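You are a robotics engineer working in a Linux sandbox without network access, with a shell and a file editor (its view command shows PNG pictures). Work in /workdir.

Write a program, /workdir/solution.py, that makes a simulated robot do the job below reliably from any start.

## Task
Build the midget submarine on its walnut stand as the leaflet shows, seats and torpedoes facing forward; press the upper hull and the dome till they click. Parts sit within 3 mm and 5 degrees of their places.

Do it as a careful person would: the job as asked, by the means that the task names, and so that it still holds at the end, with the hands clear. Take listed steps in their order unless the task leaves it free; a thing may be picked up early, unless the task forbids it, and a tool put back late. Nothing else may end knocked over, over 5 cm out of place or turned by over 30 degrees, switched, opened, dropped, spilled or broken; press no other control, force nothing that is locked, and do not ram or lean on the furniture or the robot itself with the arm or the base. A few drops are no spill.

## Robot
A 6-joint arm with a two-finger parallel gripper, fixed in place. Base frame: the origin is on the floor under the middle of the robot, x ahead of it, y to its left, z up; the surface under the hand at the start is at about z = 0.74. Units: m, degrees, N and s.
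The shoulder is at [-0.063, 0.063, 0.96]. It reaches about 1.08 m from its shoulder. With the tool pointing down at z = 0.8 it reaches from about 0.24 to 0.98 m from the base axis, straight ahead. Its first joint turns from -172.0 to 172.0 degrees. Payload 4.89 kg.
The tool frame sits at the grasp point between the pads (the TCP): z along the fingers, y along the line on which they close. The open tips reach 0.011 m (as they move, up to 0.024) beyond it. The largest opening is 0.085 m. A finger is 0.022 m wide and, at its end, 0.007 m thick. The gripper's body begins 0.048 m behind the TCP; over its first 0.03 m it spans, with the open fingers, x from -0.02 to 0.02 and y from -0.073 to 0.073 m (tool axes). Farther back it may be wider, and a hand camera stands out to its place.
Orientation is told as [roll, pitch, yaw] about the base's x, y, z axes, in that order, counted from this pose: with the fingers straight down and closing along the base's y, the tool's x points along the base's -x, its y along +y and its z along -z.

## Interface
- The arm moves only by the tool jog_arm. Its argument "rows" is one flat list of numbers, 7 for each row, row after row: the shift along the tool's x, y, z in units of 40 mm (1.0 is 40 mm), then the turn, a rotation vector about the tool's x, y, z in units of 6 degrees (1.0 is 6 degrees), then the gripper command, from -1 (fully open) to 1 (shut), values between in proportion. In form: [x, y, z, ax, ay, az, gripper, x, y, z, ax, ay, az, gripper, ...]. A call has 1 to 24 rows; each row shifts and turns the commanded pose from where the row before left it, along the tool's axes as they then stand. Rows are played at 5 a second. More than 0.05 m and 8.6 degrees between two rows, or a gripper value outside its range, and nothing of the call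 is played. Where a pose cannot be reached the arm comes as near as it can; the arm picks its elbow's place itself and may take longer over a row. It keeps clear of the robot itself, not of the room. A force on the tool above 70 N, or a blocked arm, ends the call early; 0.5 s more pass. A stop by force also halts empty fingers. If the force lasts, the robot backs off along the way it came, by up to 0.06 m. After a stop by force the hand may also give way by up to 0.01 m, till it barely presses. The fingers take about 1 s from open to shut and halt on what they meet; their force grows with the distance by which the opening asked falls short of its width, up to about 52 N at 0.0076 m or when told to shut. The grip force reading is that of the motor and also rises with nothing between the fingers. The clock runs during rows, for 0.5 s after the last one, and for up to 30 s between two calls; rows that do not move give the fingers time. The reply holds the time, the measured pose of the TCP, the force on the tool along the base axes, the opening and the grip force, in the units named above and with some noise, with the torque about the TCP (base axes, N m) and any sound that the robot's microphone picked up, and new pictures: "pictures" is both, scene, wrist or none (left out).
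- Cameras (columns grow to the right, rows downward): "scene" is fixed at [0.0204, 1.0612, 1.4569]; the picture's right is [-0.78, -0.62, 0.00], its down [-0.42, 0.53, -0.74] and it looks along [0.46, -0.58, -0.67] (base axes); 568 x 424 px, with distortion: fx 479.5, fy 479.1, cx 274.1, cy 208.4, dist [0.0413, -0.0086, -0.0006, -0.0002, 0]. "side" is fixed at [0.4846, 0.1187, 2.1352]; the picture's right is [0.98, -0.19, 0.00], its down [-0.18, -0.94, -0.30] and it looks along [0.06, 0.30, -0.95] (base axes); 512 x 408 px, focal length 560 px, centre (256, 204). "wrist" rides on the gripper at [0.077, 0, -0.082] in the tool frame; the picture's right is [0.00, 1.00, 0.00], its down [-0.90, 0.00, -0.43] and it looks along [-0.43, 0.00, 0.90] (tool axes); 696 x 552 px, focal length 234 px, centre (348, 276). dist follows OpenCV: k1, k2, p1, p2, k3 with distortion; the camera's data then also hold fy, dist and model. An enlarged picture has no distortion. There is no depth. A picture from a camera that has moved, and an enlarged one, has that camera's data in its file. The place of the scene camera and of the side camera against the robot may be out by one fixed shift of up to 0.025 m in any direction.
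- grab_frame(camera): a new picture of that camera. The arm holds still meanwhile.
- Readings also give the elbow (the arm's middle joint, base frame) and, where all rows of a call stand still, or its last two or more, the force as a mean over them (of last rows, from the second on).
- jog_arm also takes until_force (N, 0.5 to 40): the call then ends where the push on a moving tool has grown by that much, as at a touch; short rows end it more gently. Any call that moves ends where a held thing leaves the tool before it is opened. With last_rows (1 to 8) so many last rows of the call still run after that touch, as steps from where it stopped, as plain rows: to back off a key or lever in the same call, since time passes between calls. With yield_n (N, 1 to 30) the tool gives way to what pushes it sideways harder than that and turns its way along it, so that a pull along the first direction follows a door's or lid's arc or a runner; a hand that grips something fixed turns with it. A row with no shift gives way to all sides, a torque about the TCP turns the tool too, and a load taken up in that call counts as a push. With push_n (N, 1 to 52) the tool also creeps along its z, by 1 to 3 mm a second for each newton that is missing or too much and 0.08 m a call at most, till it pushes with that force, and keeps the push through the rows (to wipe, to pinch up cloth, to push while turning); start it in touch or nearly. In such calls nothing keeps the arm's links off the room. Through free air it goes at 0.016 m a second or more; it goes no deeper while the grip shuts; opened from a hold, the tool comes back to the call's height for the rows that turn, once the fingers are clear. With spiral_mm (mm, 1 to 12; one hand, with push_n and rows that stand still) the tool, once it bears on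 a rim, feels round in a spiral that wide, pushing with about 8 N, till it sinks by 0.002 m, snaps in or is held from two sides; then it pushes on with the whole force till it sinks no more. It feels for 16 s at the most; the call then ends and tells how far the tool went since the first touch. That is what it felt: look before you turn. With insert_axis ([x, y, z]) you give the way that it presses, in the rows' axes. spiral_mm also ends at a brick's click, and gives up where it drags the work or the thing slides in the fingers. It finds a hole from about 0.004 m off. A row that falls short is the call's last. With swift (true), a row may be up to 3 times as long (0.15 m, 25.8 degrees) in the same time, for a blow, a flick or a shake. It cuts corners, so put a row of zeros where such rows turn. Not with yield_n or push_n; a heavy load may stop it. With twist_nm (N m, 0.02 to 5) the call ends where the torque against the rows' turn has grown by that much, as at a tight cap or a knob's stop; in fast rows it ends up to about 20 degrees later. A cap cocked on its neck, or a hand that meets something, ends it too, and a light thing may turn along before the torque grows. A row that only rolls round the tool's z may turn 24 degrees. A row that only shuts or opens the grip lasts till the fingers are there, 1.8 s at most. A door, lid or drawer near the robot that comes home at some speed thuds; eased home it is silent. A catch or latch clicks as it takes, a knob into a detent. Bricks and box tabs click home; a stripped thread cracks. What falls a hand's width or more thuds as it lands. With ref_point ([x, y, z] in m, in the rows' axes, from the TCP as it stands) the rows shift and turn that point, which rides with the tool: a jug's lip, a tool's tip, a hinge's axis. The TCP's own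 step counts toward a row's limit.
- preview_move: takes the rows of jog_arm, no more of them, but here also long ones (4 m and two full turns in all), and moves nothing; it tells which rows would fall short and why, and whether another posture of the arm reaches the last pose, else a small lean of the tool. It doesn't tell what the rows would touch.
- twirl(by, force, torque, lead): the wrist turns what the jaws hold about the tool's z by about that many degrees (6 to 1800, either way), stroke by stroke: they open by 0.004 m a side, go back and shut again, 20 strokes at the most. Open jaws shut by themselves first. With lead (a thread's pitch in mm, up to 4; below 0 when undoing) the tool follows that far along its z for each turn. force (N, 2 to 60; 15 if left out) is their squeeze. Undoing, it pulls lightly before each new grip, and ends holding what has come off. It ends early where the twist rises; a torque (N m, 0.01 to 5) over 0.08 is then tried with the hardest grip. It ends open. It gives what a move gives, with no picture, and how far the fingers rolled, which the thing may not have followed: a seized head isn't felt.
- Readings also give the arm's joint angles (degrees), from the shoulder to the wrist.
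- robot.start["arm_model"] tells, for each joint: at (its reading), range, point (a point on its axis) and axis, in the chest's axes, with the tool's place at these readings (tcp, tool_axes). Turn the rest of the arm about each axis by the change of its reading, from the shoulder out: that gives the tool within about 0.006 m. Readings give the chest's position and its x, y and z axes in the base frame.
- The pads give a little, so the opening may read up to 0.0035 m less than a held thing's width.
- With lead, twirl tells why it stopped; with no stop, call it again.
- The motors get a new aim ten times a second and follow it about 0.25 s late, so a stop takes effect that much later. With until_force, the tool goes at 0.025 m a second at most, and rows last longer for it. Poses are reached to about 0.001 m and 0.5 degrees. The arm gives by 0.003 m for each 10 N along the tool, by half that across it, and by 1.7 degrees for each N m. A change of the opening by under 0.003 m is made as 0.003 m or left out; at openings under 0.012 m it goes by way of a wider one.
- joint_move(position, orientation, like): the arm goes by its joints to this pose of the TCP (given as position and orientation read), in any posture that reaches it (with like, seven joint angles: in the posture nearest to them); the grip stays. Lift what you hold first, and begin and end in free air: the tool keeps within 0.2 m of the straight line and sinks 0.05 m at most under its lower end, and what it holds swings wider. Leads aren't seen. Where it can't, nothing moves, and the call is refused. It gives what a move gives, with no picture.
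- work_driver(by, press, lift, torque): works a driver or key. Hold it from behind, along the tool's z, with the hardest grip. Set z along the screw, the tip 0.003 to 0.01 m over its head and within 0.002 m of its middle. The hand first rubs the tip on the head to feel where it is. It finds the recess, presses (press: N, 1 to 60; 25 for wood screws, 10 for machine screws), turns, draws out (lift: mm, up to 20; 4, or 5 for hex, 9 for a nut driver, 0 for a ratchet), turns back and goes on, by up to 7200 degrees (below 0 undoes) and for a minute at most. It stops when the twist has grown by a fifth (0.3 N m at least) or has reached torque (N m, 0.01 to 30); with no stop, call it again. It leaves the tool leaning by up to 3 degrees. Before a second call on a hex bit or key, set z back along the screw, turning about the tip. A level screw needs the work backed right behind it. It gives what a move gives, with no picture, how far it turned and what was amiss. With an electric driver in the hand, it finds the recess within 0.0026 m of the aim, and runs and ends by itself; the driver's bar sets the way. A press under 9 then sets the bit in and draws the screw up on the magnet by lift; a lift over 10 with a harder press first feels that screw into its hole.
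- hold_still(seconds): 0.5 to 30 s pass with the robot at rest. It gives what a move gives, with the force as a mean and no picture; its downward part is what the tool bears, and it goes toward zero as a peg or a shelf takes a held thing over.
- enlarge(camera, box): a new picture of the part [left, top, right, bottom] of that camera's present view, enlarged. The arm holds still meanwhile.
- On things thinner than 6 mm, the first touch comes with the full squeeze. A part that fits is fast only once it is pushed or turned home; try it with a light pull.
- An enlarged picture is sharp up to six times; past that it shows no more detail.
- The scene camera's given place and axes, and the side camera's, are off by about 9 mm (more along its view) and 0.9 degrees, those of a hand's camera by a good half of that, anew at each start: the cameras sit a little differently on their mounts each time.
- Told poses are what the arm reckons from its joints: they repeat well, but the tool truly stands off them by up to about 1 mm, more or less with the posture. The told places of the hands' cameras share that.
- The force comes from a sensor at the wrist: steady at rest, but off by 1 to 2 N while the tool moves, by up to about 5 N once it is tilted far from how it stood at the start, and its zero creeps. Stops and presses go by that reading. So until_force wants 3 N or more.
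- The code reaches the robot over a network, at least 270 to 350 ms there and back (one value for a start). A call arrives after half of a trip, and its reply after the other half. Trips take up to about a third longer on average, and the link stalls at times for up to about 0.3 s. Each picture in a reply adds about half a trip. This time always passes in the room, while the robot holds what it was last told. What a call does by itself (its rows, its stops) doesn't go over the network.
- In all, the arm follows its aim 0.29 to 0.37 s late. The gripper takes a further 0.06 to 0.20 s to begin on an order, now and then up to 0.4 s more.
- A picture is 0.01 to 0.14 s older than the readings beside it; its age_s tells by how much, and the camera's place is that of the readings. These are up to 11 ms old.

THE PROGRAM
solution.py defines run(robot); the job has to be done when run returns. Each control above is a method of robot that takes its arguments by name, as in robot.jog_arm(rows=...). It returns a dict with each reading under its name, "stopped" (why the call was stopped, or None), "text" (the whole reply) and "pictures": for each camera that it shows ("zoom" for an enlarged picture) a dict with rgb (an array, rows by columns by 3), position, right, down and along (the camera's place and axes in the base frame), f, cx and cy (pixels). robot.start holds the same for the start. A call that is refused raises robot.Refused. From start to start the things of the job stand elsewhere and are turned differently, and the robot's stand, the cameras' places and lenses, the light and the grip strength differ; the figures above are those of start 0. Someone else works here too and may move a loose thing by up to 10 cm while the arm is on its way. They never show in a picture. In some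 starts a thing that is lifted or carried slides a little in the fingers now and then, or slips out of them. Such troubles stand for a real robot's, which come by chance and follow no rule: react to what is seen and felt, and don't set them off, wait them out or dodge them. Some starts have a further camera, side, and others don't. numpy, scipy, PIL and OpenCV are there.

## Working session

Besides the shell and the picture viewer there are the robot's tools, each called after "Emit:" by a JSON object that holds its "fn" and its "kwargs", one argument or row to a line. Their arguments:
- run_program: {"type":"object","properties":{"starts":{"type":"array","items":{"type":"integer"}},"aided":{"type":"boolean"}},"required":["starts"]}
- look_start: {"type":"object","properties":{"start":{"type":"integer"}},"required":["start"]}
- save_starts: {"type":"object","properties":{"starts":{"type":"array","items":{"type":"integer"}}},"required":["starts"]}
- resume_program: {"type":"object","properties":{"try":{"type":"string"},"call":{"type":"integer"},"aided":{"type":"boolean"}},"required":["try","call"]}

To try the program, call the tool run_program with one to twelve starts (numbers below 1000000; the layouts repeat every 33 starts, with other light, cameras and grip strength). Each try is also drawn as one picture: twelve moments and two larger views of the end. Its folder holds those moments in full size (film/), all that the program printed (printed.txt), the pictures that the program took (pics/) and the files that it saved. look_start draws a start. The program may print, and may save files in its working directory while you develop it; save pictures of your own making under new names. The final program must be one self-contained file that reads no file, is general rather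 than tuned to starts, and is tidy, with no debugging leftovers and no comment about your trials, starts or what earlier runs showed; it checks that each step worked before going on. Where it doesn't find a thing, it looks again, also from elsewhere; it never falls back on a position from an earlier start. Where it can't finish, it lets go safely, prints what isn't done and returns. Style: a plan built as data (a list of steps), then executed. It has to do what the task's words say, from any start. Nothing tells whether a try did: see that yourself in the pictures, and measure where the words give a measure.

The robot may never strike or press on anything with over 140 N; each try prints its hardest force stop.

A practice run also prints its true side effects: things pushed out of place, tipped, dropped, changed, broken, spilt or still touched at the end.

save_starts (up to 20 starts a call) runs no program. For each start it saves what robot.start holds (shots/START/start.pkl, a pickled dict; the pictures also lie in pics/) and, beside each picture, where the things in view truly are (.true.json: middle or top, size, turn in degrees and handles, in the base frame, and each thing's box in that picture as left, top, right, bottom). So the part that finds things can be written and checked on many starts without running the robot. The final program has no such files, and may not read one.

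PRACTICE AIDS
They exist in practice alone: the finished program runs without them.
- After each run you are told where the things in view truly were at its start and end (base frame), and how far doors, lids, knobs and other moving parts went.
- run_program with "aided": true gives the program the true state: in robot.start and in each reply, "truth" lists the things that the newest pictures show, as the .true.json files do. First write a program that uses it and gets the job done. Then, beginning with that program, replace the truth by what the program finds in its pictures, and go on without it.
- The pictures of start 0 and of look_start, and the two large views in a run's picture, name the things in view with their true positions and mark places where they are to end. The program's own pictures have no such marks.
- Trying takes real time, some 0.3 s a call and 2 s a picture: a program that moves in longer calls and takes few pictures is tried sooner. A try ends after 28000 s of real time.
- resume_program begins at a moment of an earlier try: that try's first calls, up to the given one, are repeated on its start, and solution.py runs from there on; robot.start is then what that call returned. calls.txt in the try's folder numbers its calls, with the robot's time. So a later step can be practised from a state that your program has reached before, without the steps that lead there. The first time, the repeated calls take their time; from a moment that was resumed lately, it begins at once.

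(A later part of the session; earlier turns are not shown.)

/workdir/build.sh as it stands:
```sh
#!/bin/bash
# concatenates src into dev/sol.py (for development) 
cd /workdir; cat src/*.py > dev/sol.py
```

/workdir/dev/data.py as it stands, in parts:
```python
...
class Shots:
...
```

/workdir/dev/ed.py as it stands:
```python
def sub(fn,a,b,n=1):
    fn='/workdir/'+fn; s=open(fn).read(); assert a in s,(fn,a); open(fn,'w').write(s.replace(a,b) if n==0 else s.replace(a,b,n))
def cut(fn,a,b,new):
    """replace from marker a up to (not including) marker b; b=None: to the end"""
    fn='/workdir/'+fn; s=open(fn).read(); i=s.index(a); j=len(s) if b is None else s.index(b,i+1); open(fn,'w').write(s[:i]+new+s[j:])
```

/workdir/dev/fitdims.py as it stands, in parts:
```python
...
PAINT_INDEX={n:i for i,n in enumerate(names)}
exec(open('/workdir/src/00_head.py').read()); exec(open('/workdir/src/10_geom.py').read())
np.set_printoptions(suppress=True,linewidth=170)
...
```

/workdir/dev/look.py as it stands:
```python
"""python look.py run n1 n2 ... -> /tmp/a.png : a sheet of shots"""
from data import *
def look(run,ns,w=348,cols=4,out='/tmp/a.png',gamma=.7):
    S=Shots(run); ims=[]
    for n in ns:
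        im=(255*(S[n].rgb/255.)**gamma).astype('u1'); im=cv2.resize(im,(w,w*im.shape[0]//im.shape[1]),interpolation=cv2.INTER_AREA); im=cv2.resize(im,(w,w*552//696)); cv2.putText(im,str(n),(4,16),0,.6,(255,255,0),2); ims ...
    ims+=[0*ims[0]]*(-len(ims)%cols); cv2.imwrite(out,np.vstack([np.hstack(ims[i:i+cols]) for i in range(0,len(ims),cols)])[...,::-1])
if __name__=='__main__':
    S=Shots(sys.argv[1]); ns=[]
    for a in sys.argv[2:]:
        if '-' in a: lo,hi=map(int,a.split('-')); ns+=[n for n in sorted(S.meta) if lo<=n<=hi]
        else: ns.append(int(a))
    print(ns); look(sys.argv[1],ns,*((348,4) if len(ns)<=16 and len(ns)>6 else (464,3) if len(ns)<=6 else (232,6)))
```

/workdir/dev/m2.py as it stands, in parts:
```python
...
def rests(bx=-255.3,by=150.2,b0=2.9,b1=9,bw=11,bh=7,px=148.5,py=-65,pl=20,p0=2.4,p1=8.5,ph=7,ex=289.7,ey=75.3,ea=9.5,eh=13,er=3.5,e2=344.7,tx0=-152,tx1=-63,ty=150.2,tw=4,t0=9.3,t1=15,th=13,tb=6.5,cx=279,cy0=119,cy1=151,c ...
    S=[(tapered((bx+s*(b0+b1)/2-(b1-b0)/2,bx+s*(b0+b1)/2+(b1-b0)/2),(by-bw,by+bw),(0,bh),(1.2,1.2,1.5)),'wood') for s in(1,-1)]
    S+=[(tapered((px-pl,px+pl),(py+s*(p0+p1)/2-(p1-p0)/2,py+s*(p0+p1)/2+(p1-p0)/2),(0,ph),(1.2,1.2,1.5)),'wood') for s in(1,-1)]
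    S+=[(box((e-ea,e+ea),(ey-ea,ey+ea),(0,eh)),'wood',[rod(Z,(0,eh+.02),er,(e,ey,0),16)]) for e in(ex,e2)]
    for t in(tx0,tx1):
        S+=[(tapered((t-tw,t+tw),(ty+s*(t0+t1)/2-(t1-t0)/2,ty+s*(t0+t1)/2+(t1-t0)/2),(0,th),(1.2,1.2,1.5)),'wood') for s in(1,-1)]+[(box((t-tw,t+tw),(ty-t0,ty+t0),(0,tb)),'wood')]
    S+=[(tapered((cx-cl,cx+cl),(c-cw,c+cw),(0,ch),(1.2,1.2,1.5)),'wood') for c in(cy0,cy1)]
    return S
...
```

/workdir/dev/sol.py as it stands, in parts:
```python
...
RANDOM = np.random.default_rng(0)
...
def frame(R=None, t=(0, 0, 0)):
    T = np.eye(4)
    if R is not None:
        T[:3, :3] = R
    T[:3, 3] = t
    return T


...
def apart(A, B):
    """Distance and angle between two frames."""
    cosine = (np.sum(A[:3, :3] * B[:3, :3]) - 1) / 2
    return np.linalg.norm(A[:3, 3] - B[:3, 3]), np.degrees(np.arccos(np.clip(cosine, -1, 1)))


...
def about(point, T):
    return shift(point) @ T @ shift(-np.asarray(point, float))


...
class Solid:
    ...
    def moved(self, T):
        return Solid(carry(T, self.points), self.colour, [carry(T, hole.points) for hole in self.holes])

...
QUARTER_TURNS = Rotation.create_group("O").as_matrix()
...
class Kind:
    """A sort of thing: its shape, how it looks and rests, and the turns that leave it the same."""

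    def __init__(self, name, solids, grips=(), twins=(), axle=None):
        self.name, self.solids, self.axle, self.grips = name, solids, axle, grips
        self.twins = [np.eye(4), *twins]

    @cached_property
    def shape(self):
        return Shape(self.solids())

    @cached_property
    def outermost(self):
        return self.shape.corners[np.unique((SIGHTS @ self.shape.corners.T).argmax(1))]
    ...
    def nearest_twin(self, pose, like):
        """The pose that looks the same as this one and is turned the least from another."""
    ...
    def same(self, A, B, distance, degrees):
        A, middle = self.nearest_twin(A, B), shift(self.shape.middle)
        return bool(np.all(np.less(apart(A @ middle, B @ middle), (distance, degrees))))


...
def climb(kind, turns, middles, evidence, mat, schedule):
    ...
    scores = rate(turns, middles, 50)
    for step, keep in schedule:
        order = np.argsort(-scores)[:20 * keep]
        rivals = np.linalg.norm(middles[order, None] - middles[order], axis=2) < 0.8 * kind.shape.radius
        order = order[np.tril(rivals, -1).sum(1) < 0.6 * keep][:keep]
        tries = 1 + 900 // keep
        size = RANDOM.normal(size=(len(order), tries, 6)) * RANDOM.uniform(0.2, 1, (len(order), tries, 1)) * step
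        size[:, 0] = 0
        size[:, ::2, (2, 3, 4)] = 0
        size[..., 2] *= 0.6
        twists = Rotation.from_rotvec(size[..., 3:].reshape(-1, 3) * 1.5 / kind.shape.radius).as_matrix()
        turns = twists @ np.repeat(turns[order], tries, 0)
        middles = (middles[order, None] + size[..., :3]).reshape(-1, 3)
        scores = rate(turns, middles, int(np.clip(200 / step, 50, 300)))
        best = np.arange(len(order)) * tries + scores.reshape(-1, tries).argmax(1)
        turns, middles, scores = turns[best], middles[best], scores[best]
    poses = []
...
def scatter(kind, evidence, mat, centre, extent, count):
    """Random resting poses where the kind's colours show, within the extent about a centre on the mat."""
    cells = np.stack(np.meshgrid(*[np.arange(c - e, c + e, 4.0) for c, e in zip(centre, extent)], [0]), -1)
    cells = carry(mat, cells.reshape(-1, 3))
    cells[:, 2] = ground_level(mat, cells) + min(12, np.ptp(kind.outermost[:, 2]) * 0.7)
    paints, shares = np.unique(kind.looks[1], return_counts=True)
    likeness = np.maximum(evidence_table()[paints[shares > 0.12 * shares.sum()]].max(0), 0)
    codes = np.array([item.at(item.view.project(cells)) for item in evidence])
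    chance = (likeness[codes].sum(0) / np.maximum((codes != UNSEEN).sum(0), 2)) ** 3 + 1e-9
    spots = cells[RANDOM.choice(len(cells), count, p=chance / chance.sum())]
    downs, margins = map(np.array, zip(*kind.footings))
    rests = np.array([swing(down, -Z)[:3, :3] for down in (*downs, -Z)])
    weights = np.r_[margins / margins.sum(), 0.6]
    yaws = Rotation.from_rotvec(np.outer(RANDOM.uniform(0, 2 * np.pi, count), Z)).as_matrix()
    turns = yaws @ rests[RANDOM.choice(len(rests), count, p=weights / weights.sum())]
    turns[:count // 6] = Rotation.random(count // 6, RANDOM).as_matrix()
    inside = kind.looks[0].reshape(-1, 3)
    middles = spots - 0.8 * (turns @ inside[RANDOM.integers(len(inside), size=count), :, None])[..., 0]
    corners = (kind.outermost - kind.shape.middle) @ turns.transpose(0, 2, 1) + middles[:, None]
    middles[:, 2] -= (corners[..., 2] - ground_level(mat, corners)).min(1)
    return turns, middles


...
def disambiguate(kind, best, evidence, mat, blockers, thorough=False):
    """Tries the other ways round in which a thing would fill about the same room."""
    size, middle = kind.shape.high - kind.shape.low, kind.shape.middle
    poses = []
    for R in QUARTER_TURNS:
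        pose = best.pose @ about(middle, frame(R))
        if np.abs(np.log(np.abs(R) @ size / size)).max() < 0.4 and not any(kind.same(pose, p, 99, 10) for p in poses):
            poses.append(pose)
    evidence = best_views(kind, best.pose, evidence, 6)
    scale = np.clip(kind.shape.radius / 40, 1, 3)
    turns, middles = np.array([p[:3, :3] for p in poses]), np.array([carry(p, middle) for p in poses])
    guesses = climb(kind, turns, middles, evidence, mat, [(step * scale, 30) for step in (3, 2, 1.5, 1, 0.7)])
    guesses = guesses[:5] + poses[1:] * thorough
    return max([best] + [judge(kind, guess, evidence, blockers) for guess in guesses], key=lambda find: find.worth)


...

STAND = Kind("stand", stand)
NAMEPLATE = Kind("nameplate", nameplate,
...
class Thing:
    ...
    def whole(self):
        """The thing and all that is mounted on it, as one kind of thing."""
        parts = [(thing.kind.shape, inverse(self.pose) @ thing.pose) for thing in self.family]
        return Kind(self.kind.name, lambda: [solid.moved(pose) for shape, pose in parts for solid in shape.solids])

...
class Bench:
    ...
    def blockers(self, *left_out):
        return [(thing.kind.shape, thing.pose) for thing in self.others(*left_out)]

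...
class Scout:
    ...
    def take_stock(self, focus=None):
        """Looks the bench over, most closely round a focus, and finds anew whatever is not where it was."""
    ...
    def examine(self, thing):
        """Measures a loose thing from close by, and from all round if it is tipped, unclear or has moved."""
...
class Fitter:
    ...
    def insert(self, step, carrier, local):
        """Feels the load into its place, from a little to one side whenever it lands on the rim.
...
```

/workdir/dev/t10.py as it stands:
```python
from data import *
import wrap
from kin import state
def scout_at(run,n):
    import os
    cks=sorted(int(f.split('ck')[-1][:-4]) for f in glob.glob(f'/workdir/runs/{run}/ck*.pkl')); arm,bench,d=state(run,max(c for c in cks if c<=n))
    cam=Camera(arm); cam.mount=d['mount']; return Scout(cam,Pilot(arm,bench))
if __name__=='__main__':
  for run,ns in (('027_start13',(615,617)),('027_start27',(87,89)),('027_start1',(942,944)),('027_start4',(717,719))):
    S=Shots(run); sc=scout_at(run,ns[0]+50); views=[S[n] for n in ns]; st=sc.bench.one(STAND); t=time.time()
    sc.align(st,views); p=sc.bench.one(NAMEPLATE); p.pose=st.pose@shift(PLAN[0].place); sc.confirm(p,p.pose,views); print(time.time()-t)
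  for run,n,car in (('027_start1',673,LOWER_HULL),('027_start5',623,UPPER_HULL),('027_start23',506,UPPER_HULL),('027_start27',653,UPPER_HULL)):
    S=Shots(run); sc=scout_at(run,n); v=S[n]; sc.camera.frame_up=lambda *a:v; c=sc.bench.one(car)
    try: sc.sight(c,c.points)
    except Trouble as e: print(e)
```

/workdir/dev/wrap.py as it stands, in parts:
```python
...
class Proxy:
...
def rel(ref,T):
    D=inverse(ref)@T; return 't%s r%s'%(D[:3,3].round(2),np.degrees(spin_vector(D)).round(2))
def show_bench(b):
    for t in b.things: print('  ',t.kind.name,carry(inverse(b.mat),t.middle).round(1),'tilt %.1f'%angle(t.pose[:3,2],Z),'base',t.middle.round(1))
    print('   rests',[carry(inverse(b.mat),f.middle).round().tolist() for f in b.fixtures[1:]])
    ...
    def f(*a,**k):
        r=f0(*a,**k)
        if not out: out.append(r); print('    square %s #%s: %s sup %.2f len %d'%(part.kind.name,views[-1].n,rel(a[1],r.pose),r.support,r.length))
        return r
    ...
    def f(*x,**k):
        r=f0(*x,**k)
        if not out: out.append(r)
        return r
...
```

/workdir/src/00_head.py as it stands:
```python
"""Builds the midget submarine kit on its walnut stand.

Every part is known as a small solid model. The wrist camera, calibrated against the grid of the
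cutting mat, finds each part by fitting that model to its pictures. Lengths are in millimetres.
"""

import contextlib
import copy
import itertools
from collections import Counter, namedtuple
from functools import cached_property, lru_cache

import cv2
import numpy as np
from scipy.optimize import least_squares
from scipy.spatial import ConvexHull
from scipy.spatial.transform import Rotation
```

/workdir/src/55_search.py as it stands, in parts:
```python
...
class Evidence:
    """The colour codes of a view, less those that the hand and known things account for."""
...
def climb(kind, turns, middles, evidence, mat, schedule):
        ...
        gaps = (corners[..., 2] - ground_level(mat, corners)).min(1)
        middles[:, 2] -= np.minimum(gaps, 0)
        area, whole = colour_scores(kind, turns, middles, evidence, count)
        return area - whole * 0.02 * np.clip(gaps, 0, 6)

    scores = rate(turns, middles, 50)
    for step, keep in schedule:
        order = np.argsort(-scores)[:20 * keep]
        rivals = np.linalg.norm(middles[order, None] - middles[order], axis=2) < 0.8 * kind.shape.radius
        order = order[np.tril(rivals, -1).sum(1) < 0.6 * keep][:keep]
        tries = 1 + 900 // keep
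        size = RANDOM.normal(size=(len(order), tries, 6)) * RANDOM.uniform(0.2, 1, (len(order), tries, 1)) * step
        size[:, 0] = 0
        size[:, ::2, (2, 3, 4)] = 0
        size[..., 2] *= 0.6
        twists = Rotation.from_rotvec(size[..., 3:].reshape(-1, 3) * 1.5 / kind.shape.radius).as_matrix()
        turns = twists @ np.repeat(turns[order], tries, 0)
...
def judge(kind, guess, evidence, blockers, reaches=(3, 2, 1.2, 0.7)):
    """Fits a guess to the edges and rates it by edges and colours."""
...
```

```bash
cd /workdir/dev; cat > t13.py <<'EOF'
from t10 import *
import resource
def mem(): return resource.getrusage(0).ru_maxrss//1024
print('base',mem())
run='028_start3326'; S=Shots(run); sc=scout_at(run,102); ns=sorted(S.meta); print(ns,mem())
sc.bench.things=[]; sc.bench.fixtures=sc.bench.fixtures[:1]; sc.bench.leaflet=None
sc.sweep=lambda:[S[n] for n in ns if 24<n<55]
sc.survey=lambda s:None
sc.take_stock(); print(mem()); wrap.show_bench(sc.bench)
run='027_start13'; S=Shots(run); f=[f for f in S.fits if f['name']=='measure'][:6]
for q in f:
    sc=scout_at(run,q['views'][-1]); t=min([t for t in sc.bench.things if t.kind.name==q['kind']],key=lambda t:apart(t.pose,q['pose'])[0])
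    sc.close_ups=lambda *a:[S[n] for n in q['views']]; t0=time.time()
    try: sc.examine(t); print(q['kind'],rel(q['pose'],t.pose),time.time()-t0,mem())
    except Trouble as e: print(e)
EOF
python t13.py 2>&1 | cut -c1-200; python look.py 028_start3326 56-60 98-102
```

```text
base 93
[2, 3, 5, 6, 8, 9, 11, 12, 14, 15, 17, 18, 20, 21, 23, 24, 26, 27, 29, 30, 32, 33, 35, 36, 38, 39, 41, 42, 44, 45, 47, 48, 50, 51, 53, 54, 56, 58, 60, 62, 64, 66, 68, 69, 71, 72, 74, 75, 77, 78, 80, 8
  stock taken t=0 cpu=45
684
   stand [ 66.9   4.6 135. ] tilt 93.5 base [536.6 498.1 885.6]
   lower hull [-193.3 -111.8   20.4] tilt 0.1 base [270.3 599.7 771.1]
   upper hull [ 168.6 -122.5   16.4] tilt 0.3 base [518.6 336.4 767. ]
   torpedo [-111.7  150.4   14.4] tilt 0.1 base [513.3 727.5 765. ]
   torpedo [112.4 150.4  13.9] tilt 0.1 base [671.8 569.  764.5]
   conning tower [311.8 -39.2  18.3] tilt 0.5 base [678.7 294.  768.9]
   battery [-174.6   79.4   13.8] tilt 0.5 base [418.7 721.8 764.5]
   battery [-160.6   -9.5   12. ] tilt 179.1 base [365.7 649.  762.6]
   motor [-397.1  185.4    7.5] tilt 30.4 base [336.3 954.1 758.1]
   engine [-327.5   55.4   15.5] tilt 0.5 base [293.6 812.8 766.2]
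   seat [-266.7   -0.8   14.1] tilt 2.0 base [296.8 730.2 764.8]
   seat [-423.2   34.    -0.3] tilt 152.2 base [210.8 865.4 750.3]
   nameplate [149.5 -64.3  12.8] tilt 3.8 base [546.3 391.  763.4]
   propeller [326.8  48.3  14.7] tilt 0.4 base [751.3 345.3 765.4]
   bulkhead [-325.4  150.3   16.2] tilt 0.3 base [362.1 878.5 766.9]
   bulkhead [-255.4  150.2   15.9] tilt 1.0 base [411.6 829.  766.6]
   bow casing [359.7 137.3   6. ] tilt 1.1 base [837.5 384.9 756.7]
   tail fin [189.8  14.2  16.8] tilt 0.1 base [630.3 418.  767.4]
   dome [170.7 -31.5   9.8] tilt 2.3 base [584.4 399.2 760.4]
   air mast [318.7 108.2  21.7] tilt 0.5 base [787.9 393.3 772.3]
   periscope [289.8  75.1  35.1] tilt 0.1 base [744.  390.3 785.8]
   rests [[21.0, 317.0, 137.0], [151.0, -67.0, 6.0], [4.0, -12.0, 2.0], [292.0, 77.0, 7.0], [346.0, 77.0, 7.0], [282.0, 127.0, 6.0], [-150.0, 141.0, 7.0], [-61.0, 142.0, 7.0], [73.0, 141.0, 7.0], [163
    measure stand #60: t[ 0.01 -0.   -0.  ] r[ 0.  0. -0.] sup 0.79 len 1340
stand t[-0.06  0.02 -0.02] r[ 0.06  0.03 -0.01] 3.13407564163208 684
    measure nameplate #64: t[-0. -0.  0.] r[0.   0.01 0.01] sup 0.98 len 182
nameplate t[0. 0. 0.] r[-0.  0.  0.] 1.3327910900115967 684
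    measure stand #85: t[ 0.01 -0.    0.  ] r[-0. -0.  0.] sup 0.87 len 639
stand t[-0.02  0.05 -0.08] r[0.11 0.08 0.01] 1.767359972000122 684
    measure nameplate #85: t[-0.04  0.19 -0.02] r[ 0.3  -0.03 -0.05] sup 0.83 len 150
nameplate t[-0.04  0.24  0.03] r[ 0.56 -0.02 -0.05] 1.1954140663146973 684
    measure motor #89: t[ 0.01  0.   -0.  ] r[-0.   -0.   -0.02] sup 0.83 len 332
motor t[0. 0. 0.] r[0. 0. 0.] 3.2477729320526123 684
    measure lower hull #103: t[ 0. -0. -0.] r[-0. -0. -0.] sup 0.75 len 2396
lower hull t[ 0. -0. -0.] r[-0. -0.  0.] 2.604543447494507 684
[56, 58, 60, 98, 100, 102]
```

View /tmp/a.png

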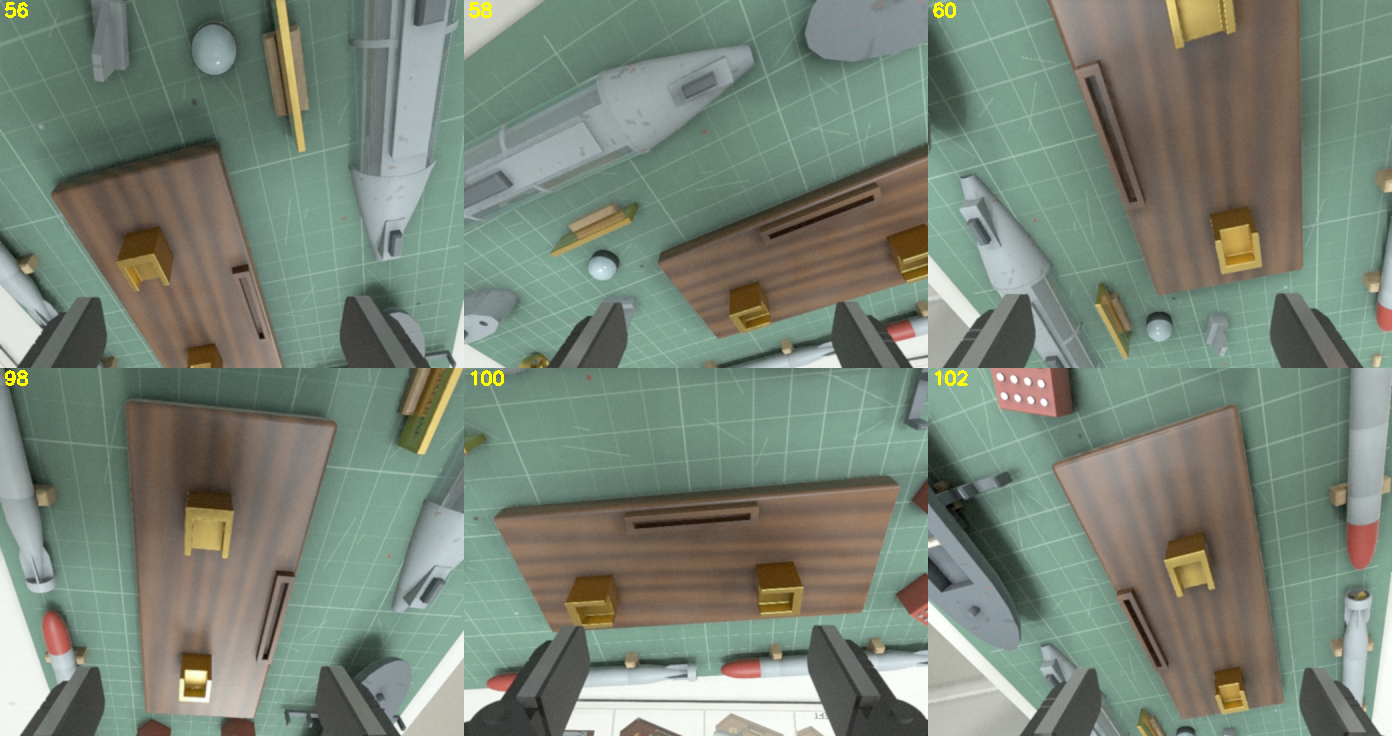

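```bash
cd /workdir/dev; python - <<'EOF'
from ed import *
sub('src/00_head.py','from scipy.spatial import ConvexHull\n','from scipy.spatial import ConvexHull\nfrom scipy.spatial.distance import cdist\n')
sub('src/55_search.py','rivals = np.linalg.norm(middles[order, None] - middles[order], axis=2) <','rivals = cdist(middles[order], middles[order]) <')
EOF
../build.sh; cat > t15.py <<'EOF'
from t10 import *
for run in sys.argv[1:]:
    S=Shots(run); sc=scout_at(run,102); ns=[n for n in sorted(S.meta) if 24<n<55]
    ev=[Evidence(S[n]) for n in ns]; out=[]
    for t in sc.bench.things:
        f=judge(t.kind,t.pose,ev,sc.bench.blockers(t)); out.append('%s %.2f/%.2f'%(t.kind.name.split()[-1][:5],f.support,f.match))
    print(run[4:],' '.join(out))
EOF
export OMP_NUM_THREADS=1; (python t15.py 028_start3300 028_start3302 028_start3303 028_start3308 028_start3310 > /tmp/o1 &  python t15.py 028_start3314 028_start3317 028_start3322 028_start3326 > /tmp/o2; wait); cat /tmp/o1 /tmp/o2
```

```text
start3300 stand 0.79/0.86 hull 0.78/0.79 hull 0.67/0.80 torpe 0.84/0.89 torpe 0.83/0.87 tower 0.87/0.83 batte 0.85/0.81 batte 0.83/0.74 motor 0.78/0.80 engin 0.76/0.62 seat 0.78/0.73 seat 0.74/0.68 namep 0.89/0.76 prope 0.71/0.81 bulkh 0.86/0.74 bulkh 0.89/0.73 casin 0.89/0.63 fin 0.78/0.78 dome 0.86/0.79 mast 0.85/0.73 peris 0.82/0.36
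start3302 stand 0.78/0.86 hull 0.75/0.81 hull 0.65/0.81 torpe 0.82/0.88 torpe 0.82/0.85 tower 0.90/0.87 batte 0.75/0.79 batte 0.82/0.76 motor 0.70/0.74 engin 0.77/0.63 seat 0.71/0.69 seat 0.70/0.71 namep 0.90/0.76 prope 0.72/0.86 bulkh 0.88/0.75 bulkh 0.88/0.74 casin 0.86/0.62 fin 0.79/0.78 dome 0.67/0.63 mast 0.75/0.70 peris 0.78/0.39
start3303 stand 0.78/0.82 hull 0.78/0.80 hull 0.68/0.84 torpe 0.86/0.88 torpe 0.83/0.88 tower 0.89/0.85 batte 0.82/0.76 batte 0.85/0.79 motor 0.75/0.84 engin 0.71/0.70 seat 0.72/0.74 seat 0.74/0.63 namep 0.88/0.73 prope 0.72/0.82 bulkh 0.89/0.76 bulkh 0.89/0.75 casin 0.87/0.77 fin 0.75/0.89 dome 0.93/0.82 mast 0.82/0.70 peris 0.82/0.42
start3308 stand 0.79/0.83 hull 0.76/0.80 hull 0.66/0.83 torpe 0.87/0.89 torpe 0.84/0.90 tower 0.87/0.84 batte 0.83/0.79 batte 0.85/0.63 motor 0.77/0.75 engin 0.76/0.70 seat 0.74/0.79 seat 0.71/0.73 namep 0.88/0.76 prope 0.76/0.82 bulkh 0.89/0.71 bulkh 0.88/0.72 casin 0.79/0.64 fin 0.79/0.82 dome 0.71/0.71 mast 0.81/0.67 peris 0.78/0.45
start3310 stand 0.77/0.81 hull 0.76/0.80 hull 0.71/0.79 torpe 0.84/0.88 torpe 0.83/0.87 tower 0.86/0.75 batte 0.81/0.73 batte 0.81/0.72 motor 0.78/0.75 engin 0.71/0.61 seat 0.74/0.75 seat 0.70/0.67 namep 0.87/0.74 prope 0.71/0.83 bulkh 0.89/0.76 bulkh 0.89/0.75 casin 0.88/0.76 fin 0.81/0.69 dome 0.75/0.71 mast 0.80/0.47 peris 0.80/0.37
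start3314 stand 0.74/0.83 hull 0.72/0.80 hull 0.63/0.81 torpe 0.79/0.89 torpe 0.81/0.88 tower 0.80/0.83 batte 0.69/0.87 batte 0.71/0.70 motor 0.76/0.82 engin 0.69/0.77 seat 0.74/0.72 seat 0.67/0.63 namep 0.89/0.76 prope 0.58/0.77 bulkh 0.78/0.73 bulkh 0.79/0.73 casin 0.76/0.67 fin 0.77/0.77 dome 0.90/0.81 mast 0.66/0.67 peris 0.71/0.37
start3317 stand 0.76/0.83 hull 0.75/0.80 hull 0.66/0.83 torpe 0.79/0.87 torpe 0.84/0.89 tower 0.87/0.83 batte 0.83/0.81 batte 0.78/0.69 motor 0.69/0.71 engin 0.58/0.59 seat 0.69/0.74 seat 0.72/0.67 namep 0.88/0.74 prope 0.70/0.63 bulkh 0.89/0.74 bulkh 0.88/0.74 casin 0.78/0.78 fin 0.79/0.80 dome 0.92/0.80 mast 0.75/0.71 peris 0.72/0.46
start3322 stand 0.77/0.83 hull 0.68/0.84 hull 0.64/0.82 torpe 0.80/0.90 torpe 0.69/0.90 tower 0.77/0.85 batte 0.80/0.78 batte 0.81/0.74 motor 0.71/0.79 engin 0.67/0.60 seat 0.64/0.70 seat 0.61/0.51 prope 0.56/0.70 bulkh 0.79/0.74 bulkh 0.81/0.79 casin 0.85/0.64 fin 0.68/0.86 dome 0.70/0.55 mast 0.44/0.58 peris 0.60/0.51 namep 0.28/-0.52
start3326 stand 0.76/0.78 hull 0.72/0.77 hull 0.62/0.81 torpe 0.84/0.87 torpe 0.81/0.88 tower 0.79/0.82 batte 0.78/0.78 batte 0.72/0.77 motor 0.61/0.71 engin 0.67/0.73 seat 0.67/0.66 seat 0.61/0.56 namep 0.90/0.75 prope 0.62/0.84 bulkh 0.77/0.74 bulkh 0.80/0.73 casin 0.77/0.76 fin 0.78/0.73 dome 0.89/0.84 mast 0.74/0.65 peris 0.75/0.45
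```

```bash
cd /workdir/dev; python - <<'EOF'
from ed import *
sub('src/55_search.py','''    """A sort of thing: its shape, how it looks and rests, and the turns that leave it the same."""

    def __init__(self, name, solids, grips=(), twins=(), axle=None):
        self.name, self.solids, self.axle, self.grips = name, solids, axle, grips
''','''    """A sort of thing: its shape, how it looks and rests, the turns that leave it the same, and whether it can tip."""

    def __init__(self, name, solids, grips=(), twins=(), axle=None, tips=True):
        self.name, self.solids, self.axle, self.grips, self.tips = name, solids, axle, grips, tips
''')
sub('src/55_search.py','size[:, ::2, (2, 3, 4)] = 0','size[:, ::1 + kind.tips, (2, 3, 4)] = 0')
sub('src/55_search.py','''    turns = yaws @ rests[RANDOM.choice(len(rests), count, p=weights / weights.sum())]
    turns[:count // 6] = Rotation.random(count // 6, RANDOM).as_matrix()
''','''    turns = Rotation.from_rotvec(np.outer(RANDOM.uniform(0, 2 * np.pi, count), Z)).as_matrix()
    if kind.tips:
        turns = turns @ rests[RANDOM.choice(len(rests), count, p=weights / weights.sum())]
        turns[:count // 6] = Rotation.random(count // 6, RANDOM).as_matrix()
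''')
sub('src/55_search.py','''    yaws = Rotation.from_rotvec(np.outer(RANDOM.uniform(0, 2 * np.pi, count), Z)).as_matrix()
''','')
sub('src/55_search.py','''        if np.abs(np.log(np.abs(R) @ size / size)).max() < 0.4 and not any(kind.same(pose, p, 99, 10) for p in poses):
''','''        alike = np.abs(np.log(np.abs(R) @ size / size)).max() < 0.4 and (kind.tips or R[2, 2] > 0.5)
        if alike and not any(kind.same(pose, other, 99, 10) for other in poses):
''')
sub('src/60_plan.py','STAND = Kind("stand", stand)','STAND = Kind("stand", stand, tips=False)')
sub('src/65_world.py','''        return Kind(self.kind.name, lambda: [solid.moved(pose) for shape, pose in parts for solid in shape.solids])''',
'''        return Kind(self.kind.name, lambda: [solid.moved(pose) for shape, pose in parts for solid in shape.solids],
                    tips=self.kind.tips)''')
EOF
../build.sh; python t13.py 2>&1 | cut -c1-200 | sed -n '3,14p'; python - <<'EOF'
import sys; sys.path.insert(0,'/workdir/dev')
from sol import *
print(QUARTER_TURNS[:2].round())
EOF
```

```text
  stock taken t=0 cpu=37
375
   stand [-0.5 32.1 22.8] tilt 0.4 base [508.3 565.2 773.5]
   lower hull [-157.8 -111.8   20.5] tilt 0.4 base [295.4 574.6 771.2]
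   upper hull [ 168.6 -122.5   16.4] tilt 0.2 base [518.6 336.4 767.1]
   torpedo [-111.8  150.4   14.4] tilt 0.1 base [513.3 727.6 765. ]
   torpedo [112.4 150.4  13.9] tilt 0.1 base [671.8 569.  764.6]
   conning tower [311.8 -39.2  18.2] tilt 0.5 base [678.7 294.  768.9]
   battery [-160.6   -9.5   12. ] tilt 179.1 base [365.7 649.  762.6]
   battery [-174.6   79.4   13.8] tilt 0.5 base [418.7 721.8 764.5]
   motor [-397.1  185.2    7.5] tilt 26.9 base [336.2 953.9 758.2]
   engine [-327.5   55.4   15.6] tilt 0.4 base [293.6 812.8 766.2]
[[[ 1.  0.  0.]
  [ 0. -1.  0.]
  [ 0.  0. -1.]]

 [[-1.  0.  0.]
  [ 0.  1.  0.]
  [ 0.  0. -1.]]]
```

```bash
cd /workdir/dev; python - <<'EOF'
from ed import *
sub('src/55_search.py','pose = best.pose @ about(middle, frame(R))','pose = best.pose @ about(kind.balance, frame(R))')
sub('src/55_search.py','''    guesses = guesses[:5] + poses[1:] * thorough
''','''    guesses = guesses[:5] + (poses if thorough or kind.shape.radius > 60 else [])
''')
EOF
../build.sh; cat > t16.py <<'EOF'
from t10 import *
import sol,io,contextlib
seed=int(sys.argv[1])
for run in sys.argv[2:]:
    S=Shots(run); sc=scout_at(run,60); ns=[n for n in sorted(S.meta) if 24<n<55]; ref=sc.bench.things
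    sol.RANDOM=np.random.default_rng(seed)
    sc.bench.things=[]; sc.bench.fixtures=sc.bench.fixtures[:1]; sc.bench.leaflet=None
    sc.sweep=lambda:[S[n] for n in ns]; sc.survey=lambda s:None
    with contextlib.redirect_stdout(io.StringIO()): sc.take_stock()
    out=[]
    for t in ref:
        c=[q for q in sc.bench.things if q.kind is t.kind]
        if not c: out.append(t.kind.name+' MISSING'); continue
        q=min(c,key=lambda q:np.linalg.norm(q.middle-t.middle))
        if not t.kind.same(q.pose,t.pose,3,12): out.append('%s(%.0fmm %.0fdeg w %.2f vs %.2f)'%(t.kind.name,np.linalg.norm(q.middle-t.middle),apart(t.kind.nearest_twin(q.pose,t.pose),t.pose)[1],q.worth,t.worth))
    print(run[4:],len(ref),' '.join(out),flush=True)
EOF
export OMP_NUM_THREADS=1; (python t16.py 1 028_start3300 028_start3302 028_start3303 028_start3308 > /tmp/o1 &  python t16.py 1 028_start3314 028_start3317 028_start3322 028_start3310 > /tmp/o2; wait); cat /tmp/o1 /tmp/o2
```

```text
start3300 21 
start3302 21 
start3303 21 Traceback (most recent call last):
  File "/workdir/dev/t16.py", line 5, in <module>
    S=Shots(run); sc=scout_at(run,60); ns=[n for n in sorted(S.meta) if 24<n<55]; ref=sc.bench.things
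                     ~~~~~~~~^^^^^^^^
  File "/workdir/dev/t10.py", line 6, in scout_at
    cks=sorted(int(f.split('ck')[-1][:-4]) for f in glob.glob(f'/workdir/runs/{run}/ck*.pkl')); arm,bench,d=state(run,max(c for c in cks if c<=n))
                                                                                                                      ~~~^^^^^^^^^^^^^^^^^^^^^^^^
ValueError: max() iterable argument is empty
Traceback (most recent call last):
  File "/workdir/dev/t16.py", line 5, in <module>
    S=Shots(run); sc=scout_at(run,60); ns=[n for n in sorted(S.meta) if 24<n<55]; ref=sc.bench.things
                     ~~~~~~~~^^^^^^^^
  File "/workdir/dev/t10.py", line 6, in scout_at
    cks=sorted(int(f.split('ck')[-1][:-4]) for f in glob.glob(f'/workdir/runs/{run}/ck*.pkl')); arm,bench,d=state(run,max(c for c in cks if c<=n))
                                                                                                                      ~~~^^^^^^^^^^^^^^^^^^^^^^^^
ValueError: max() iterable argument is empty
```

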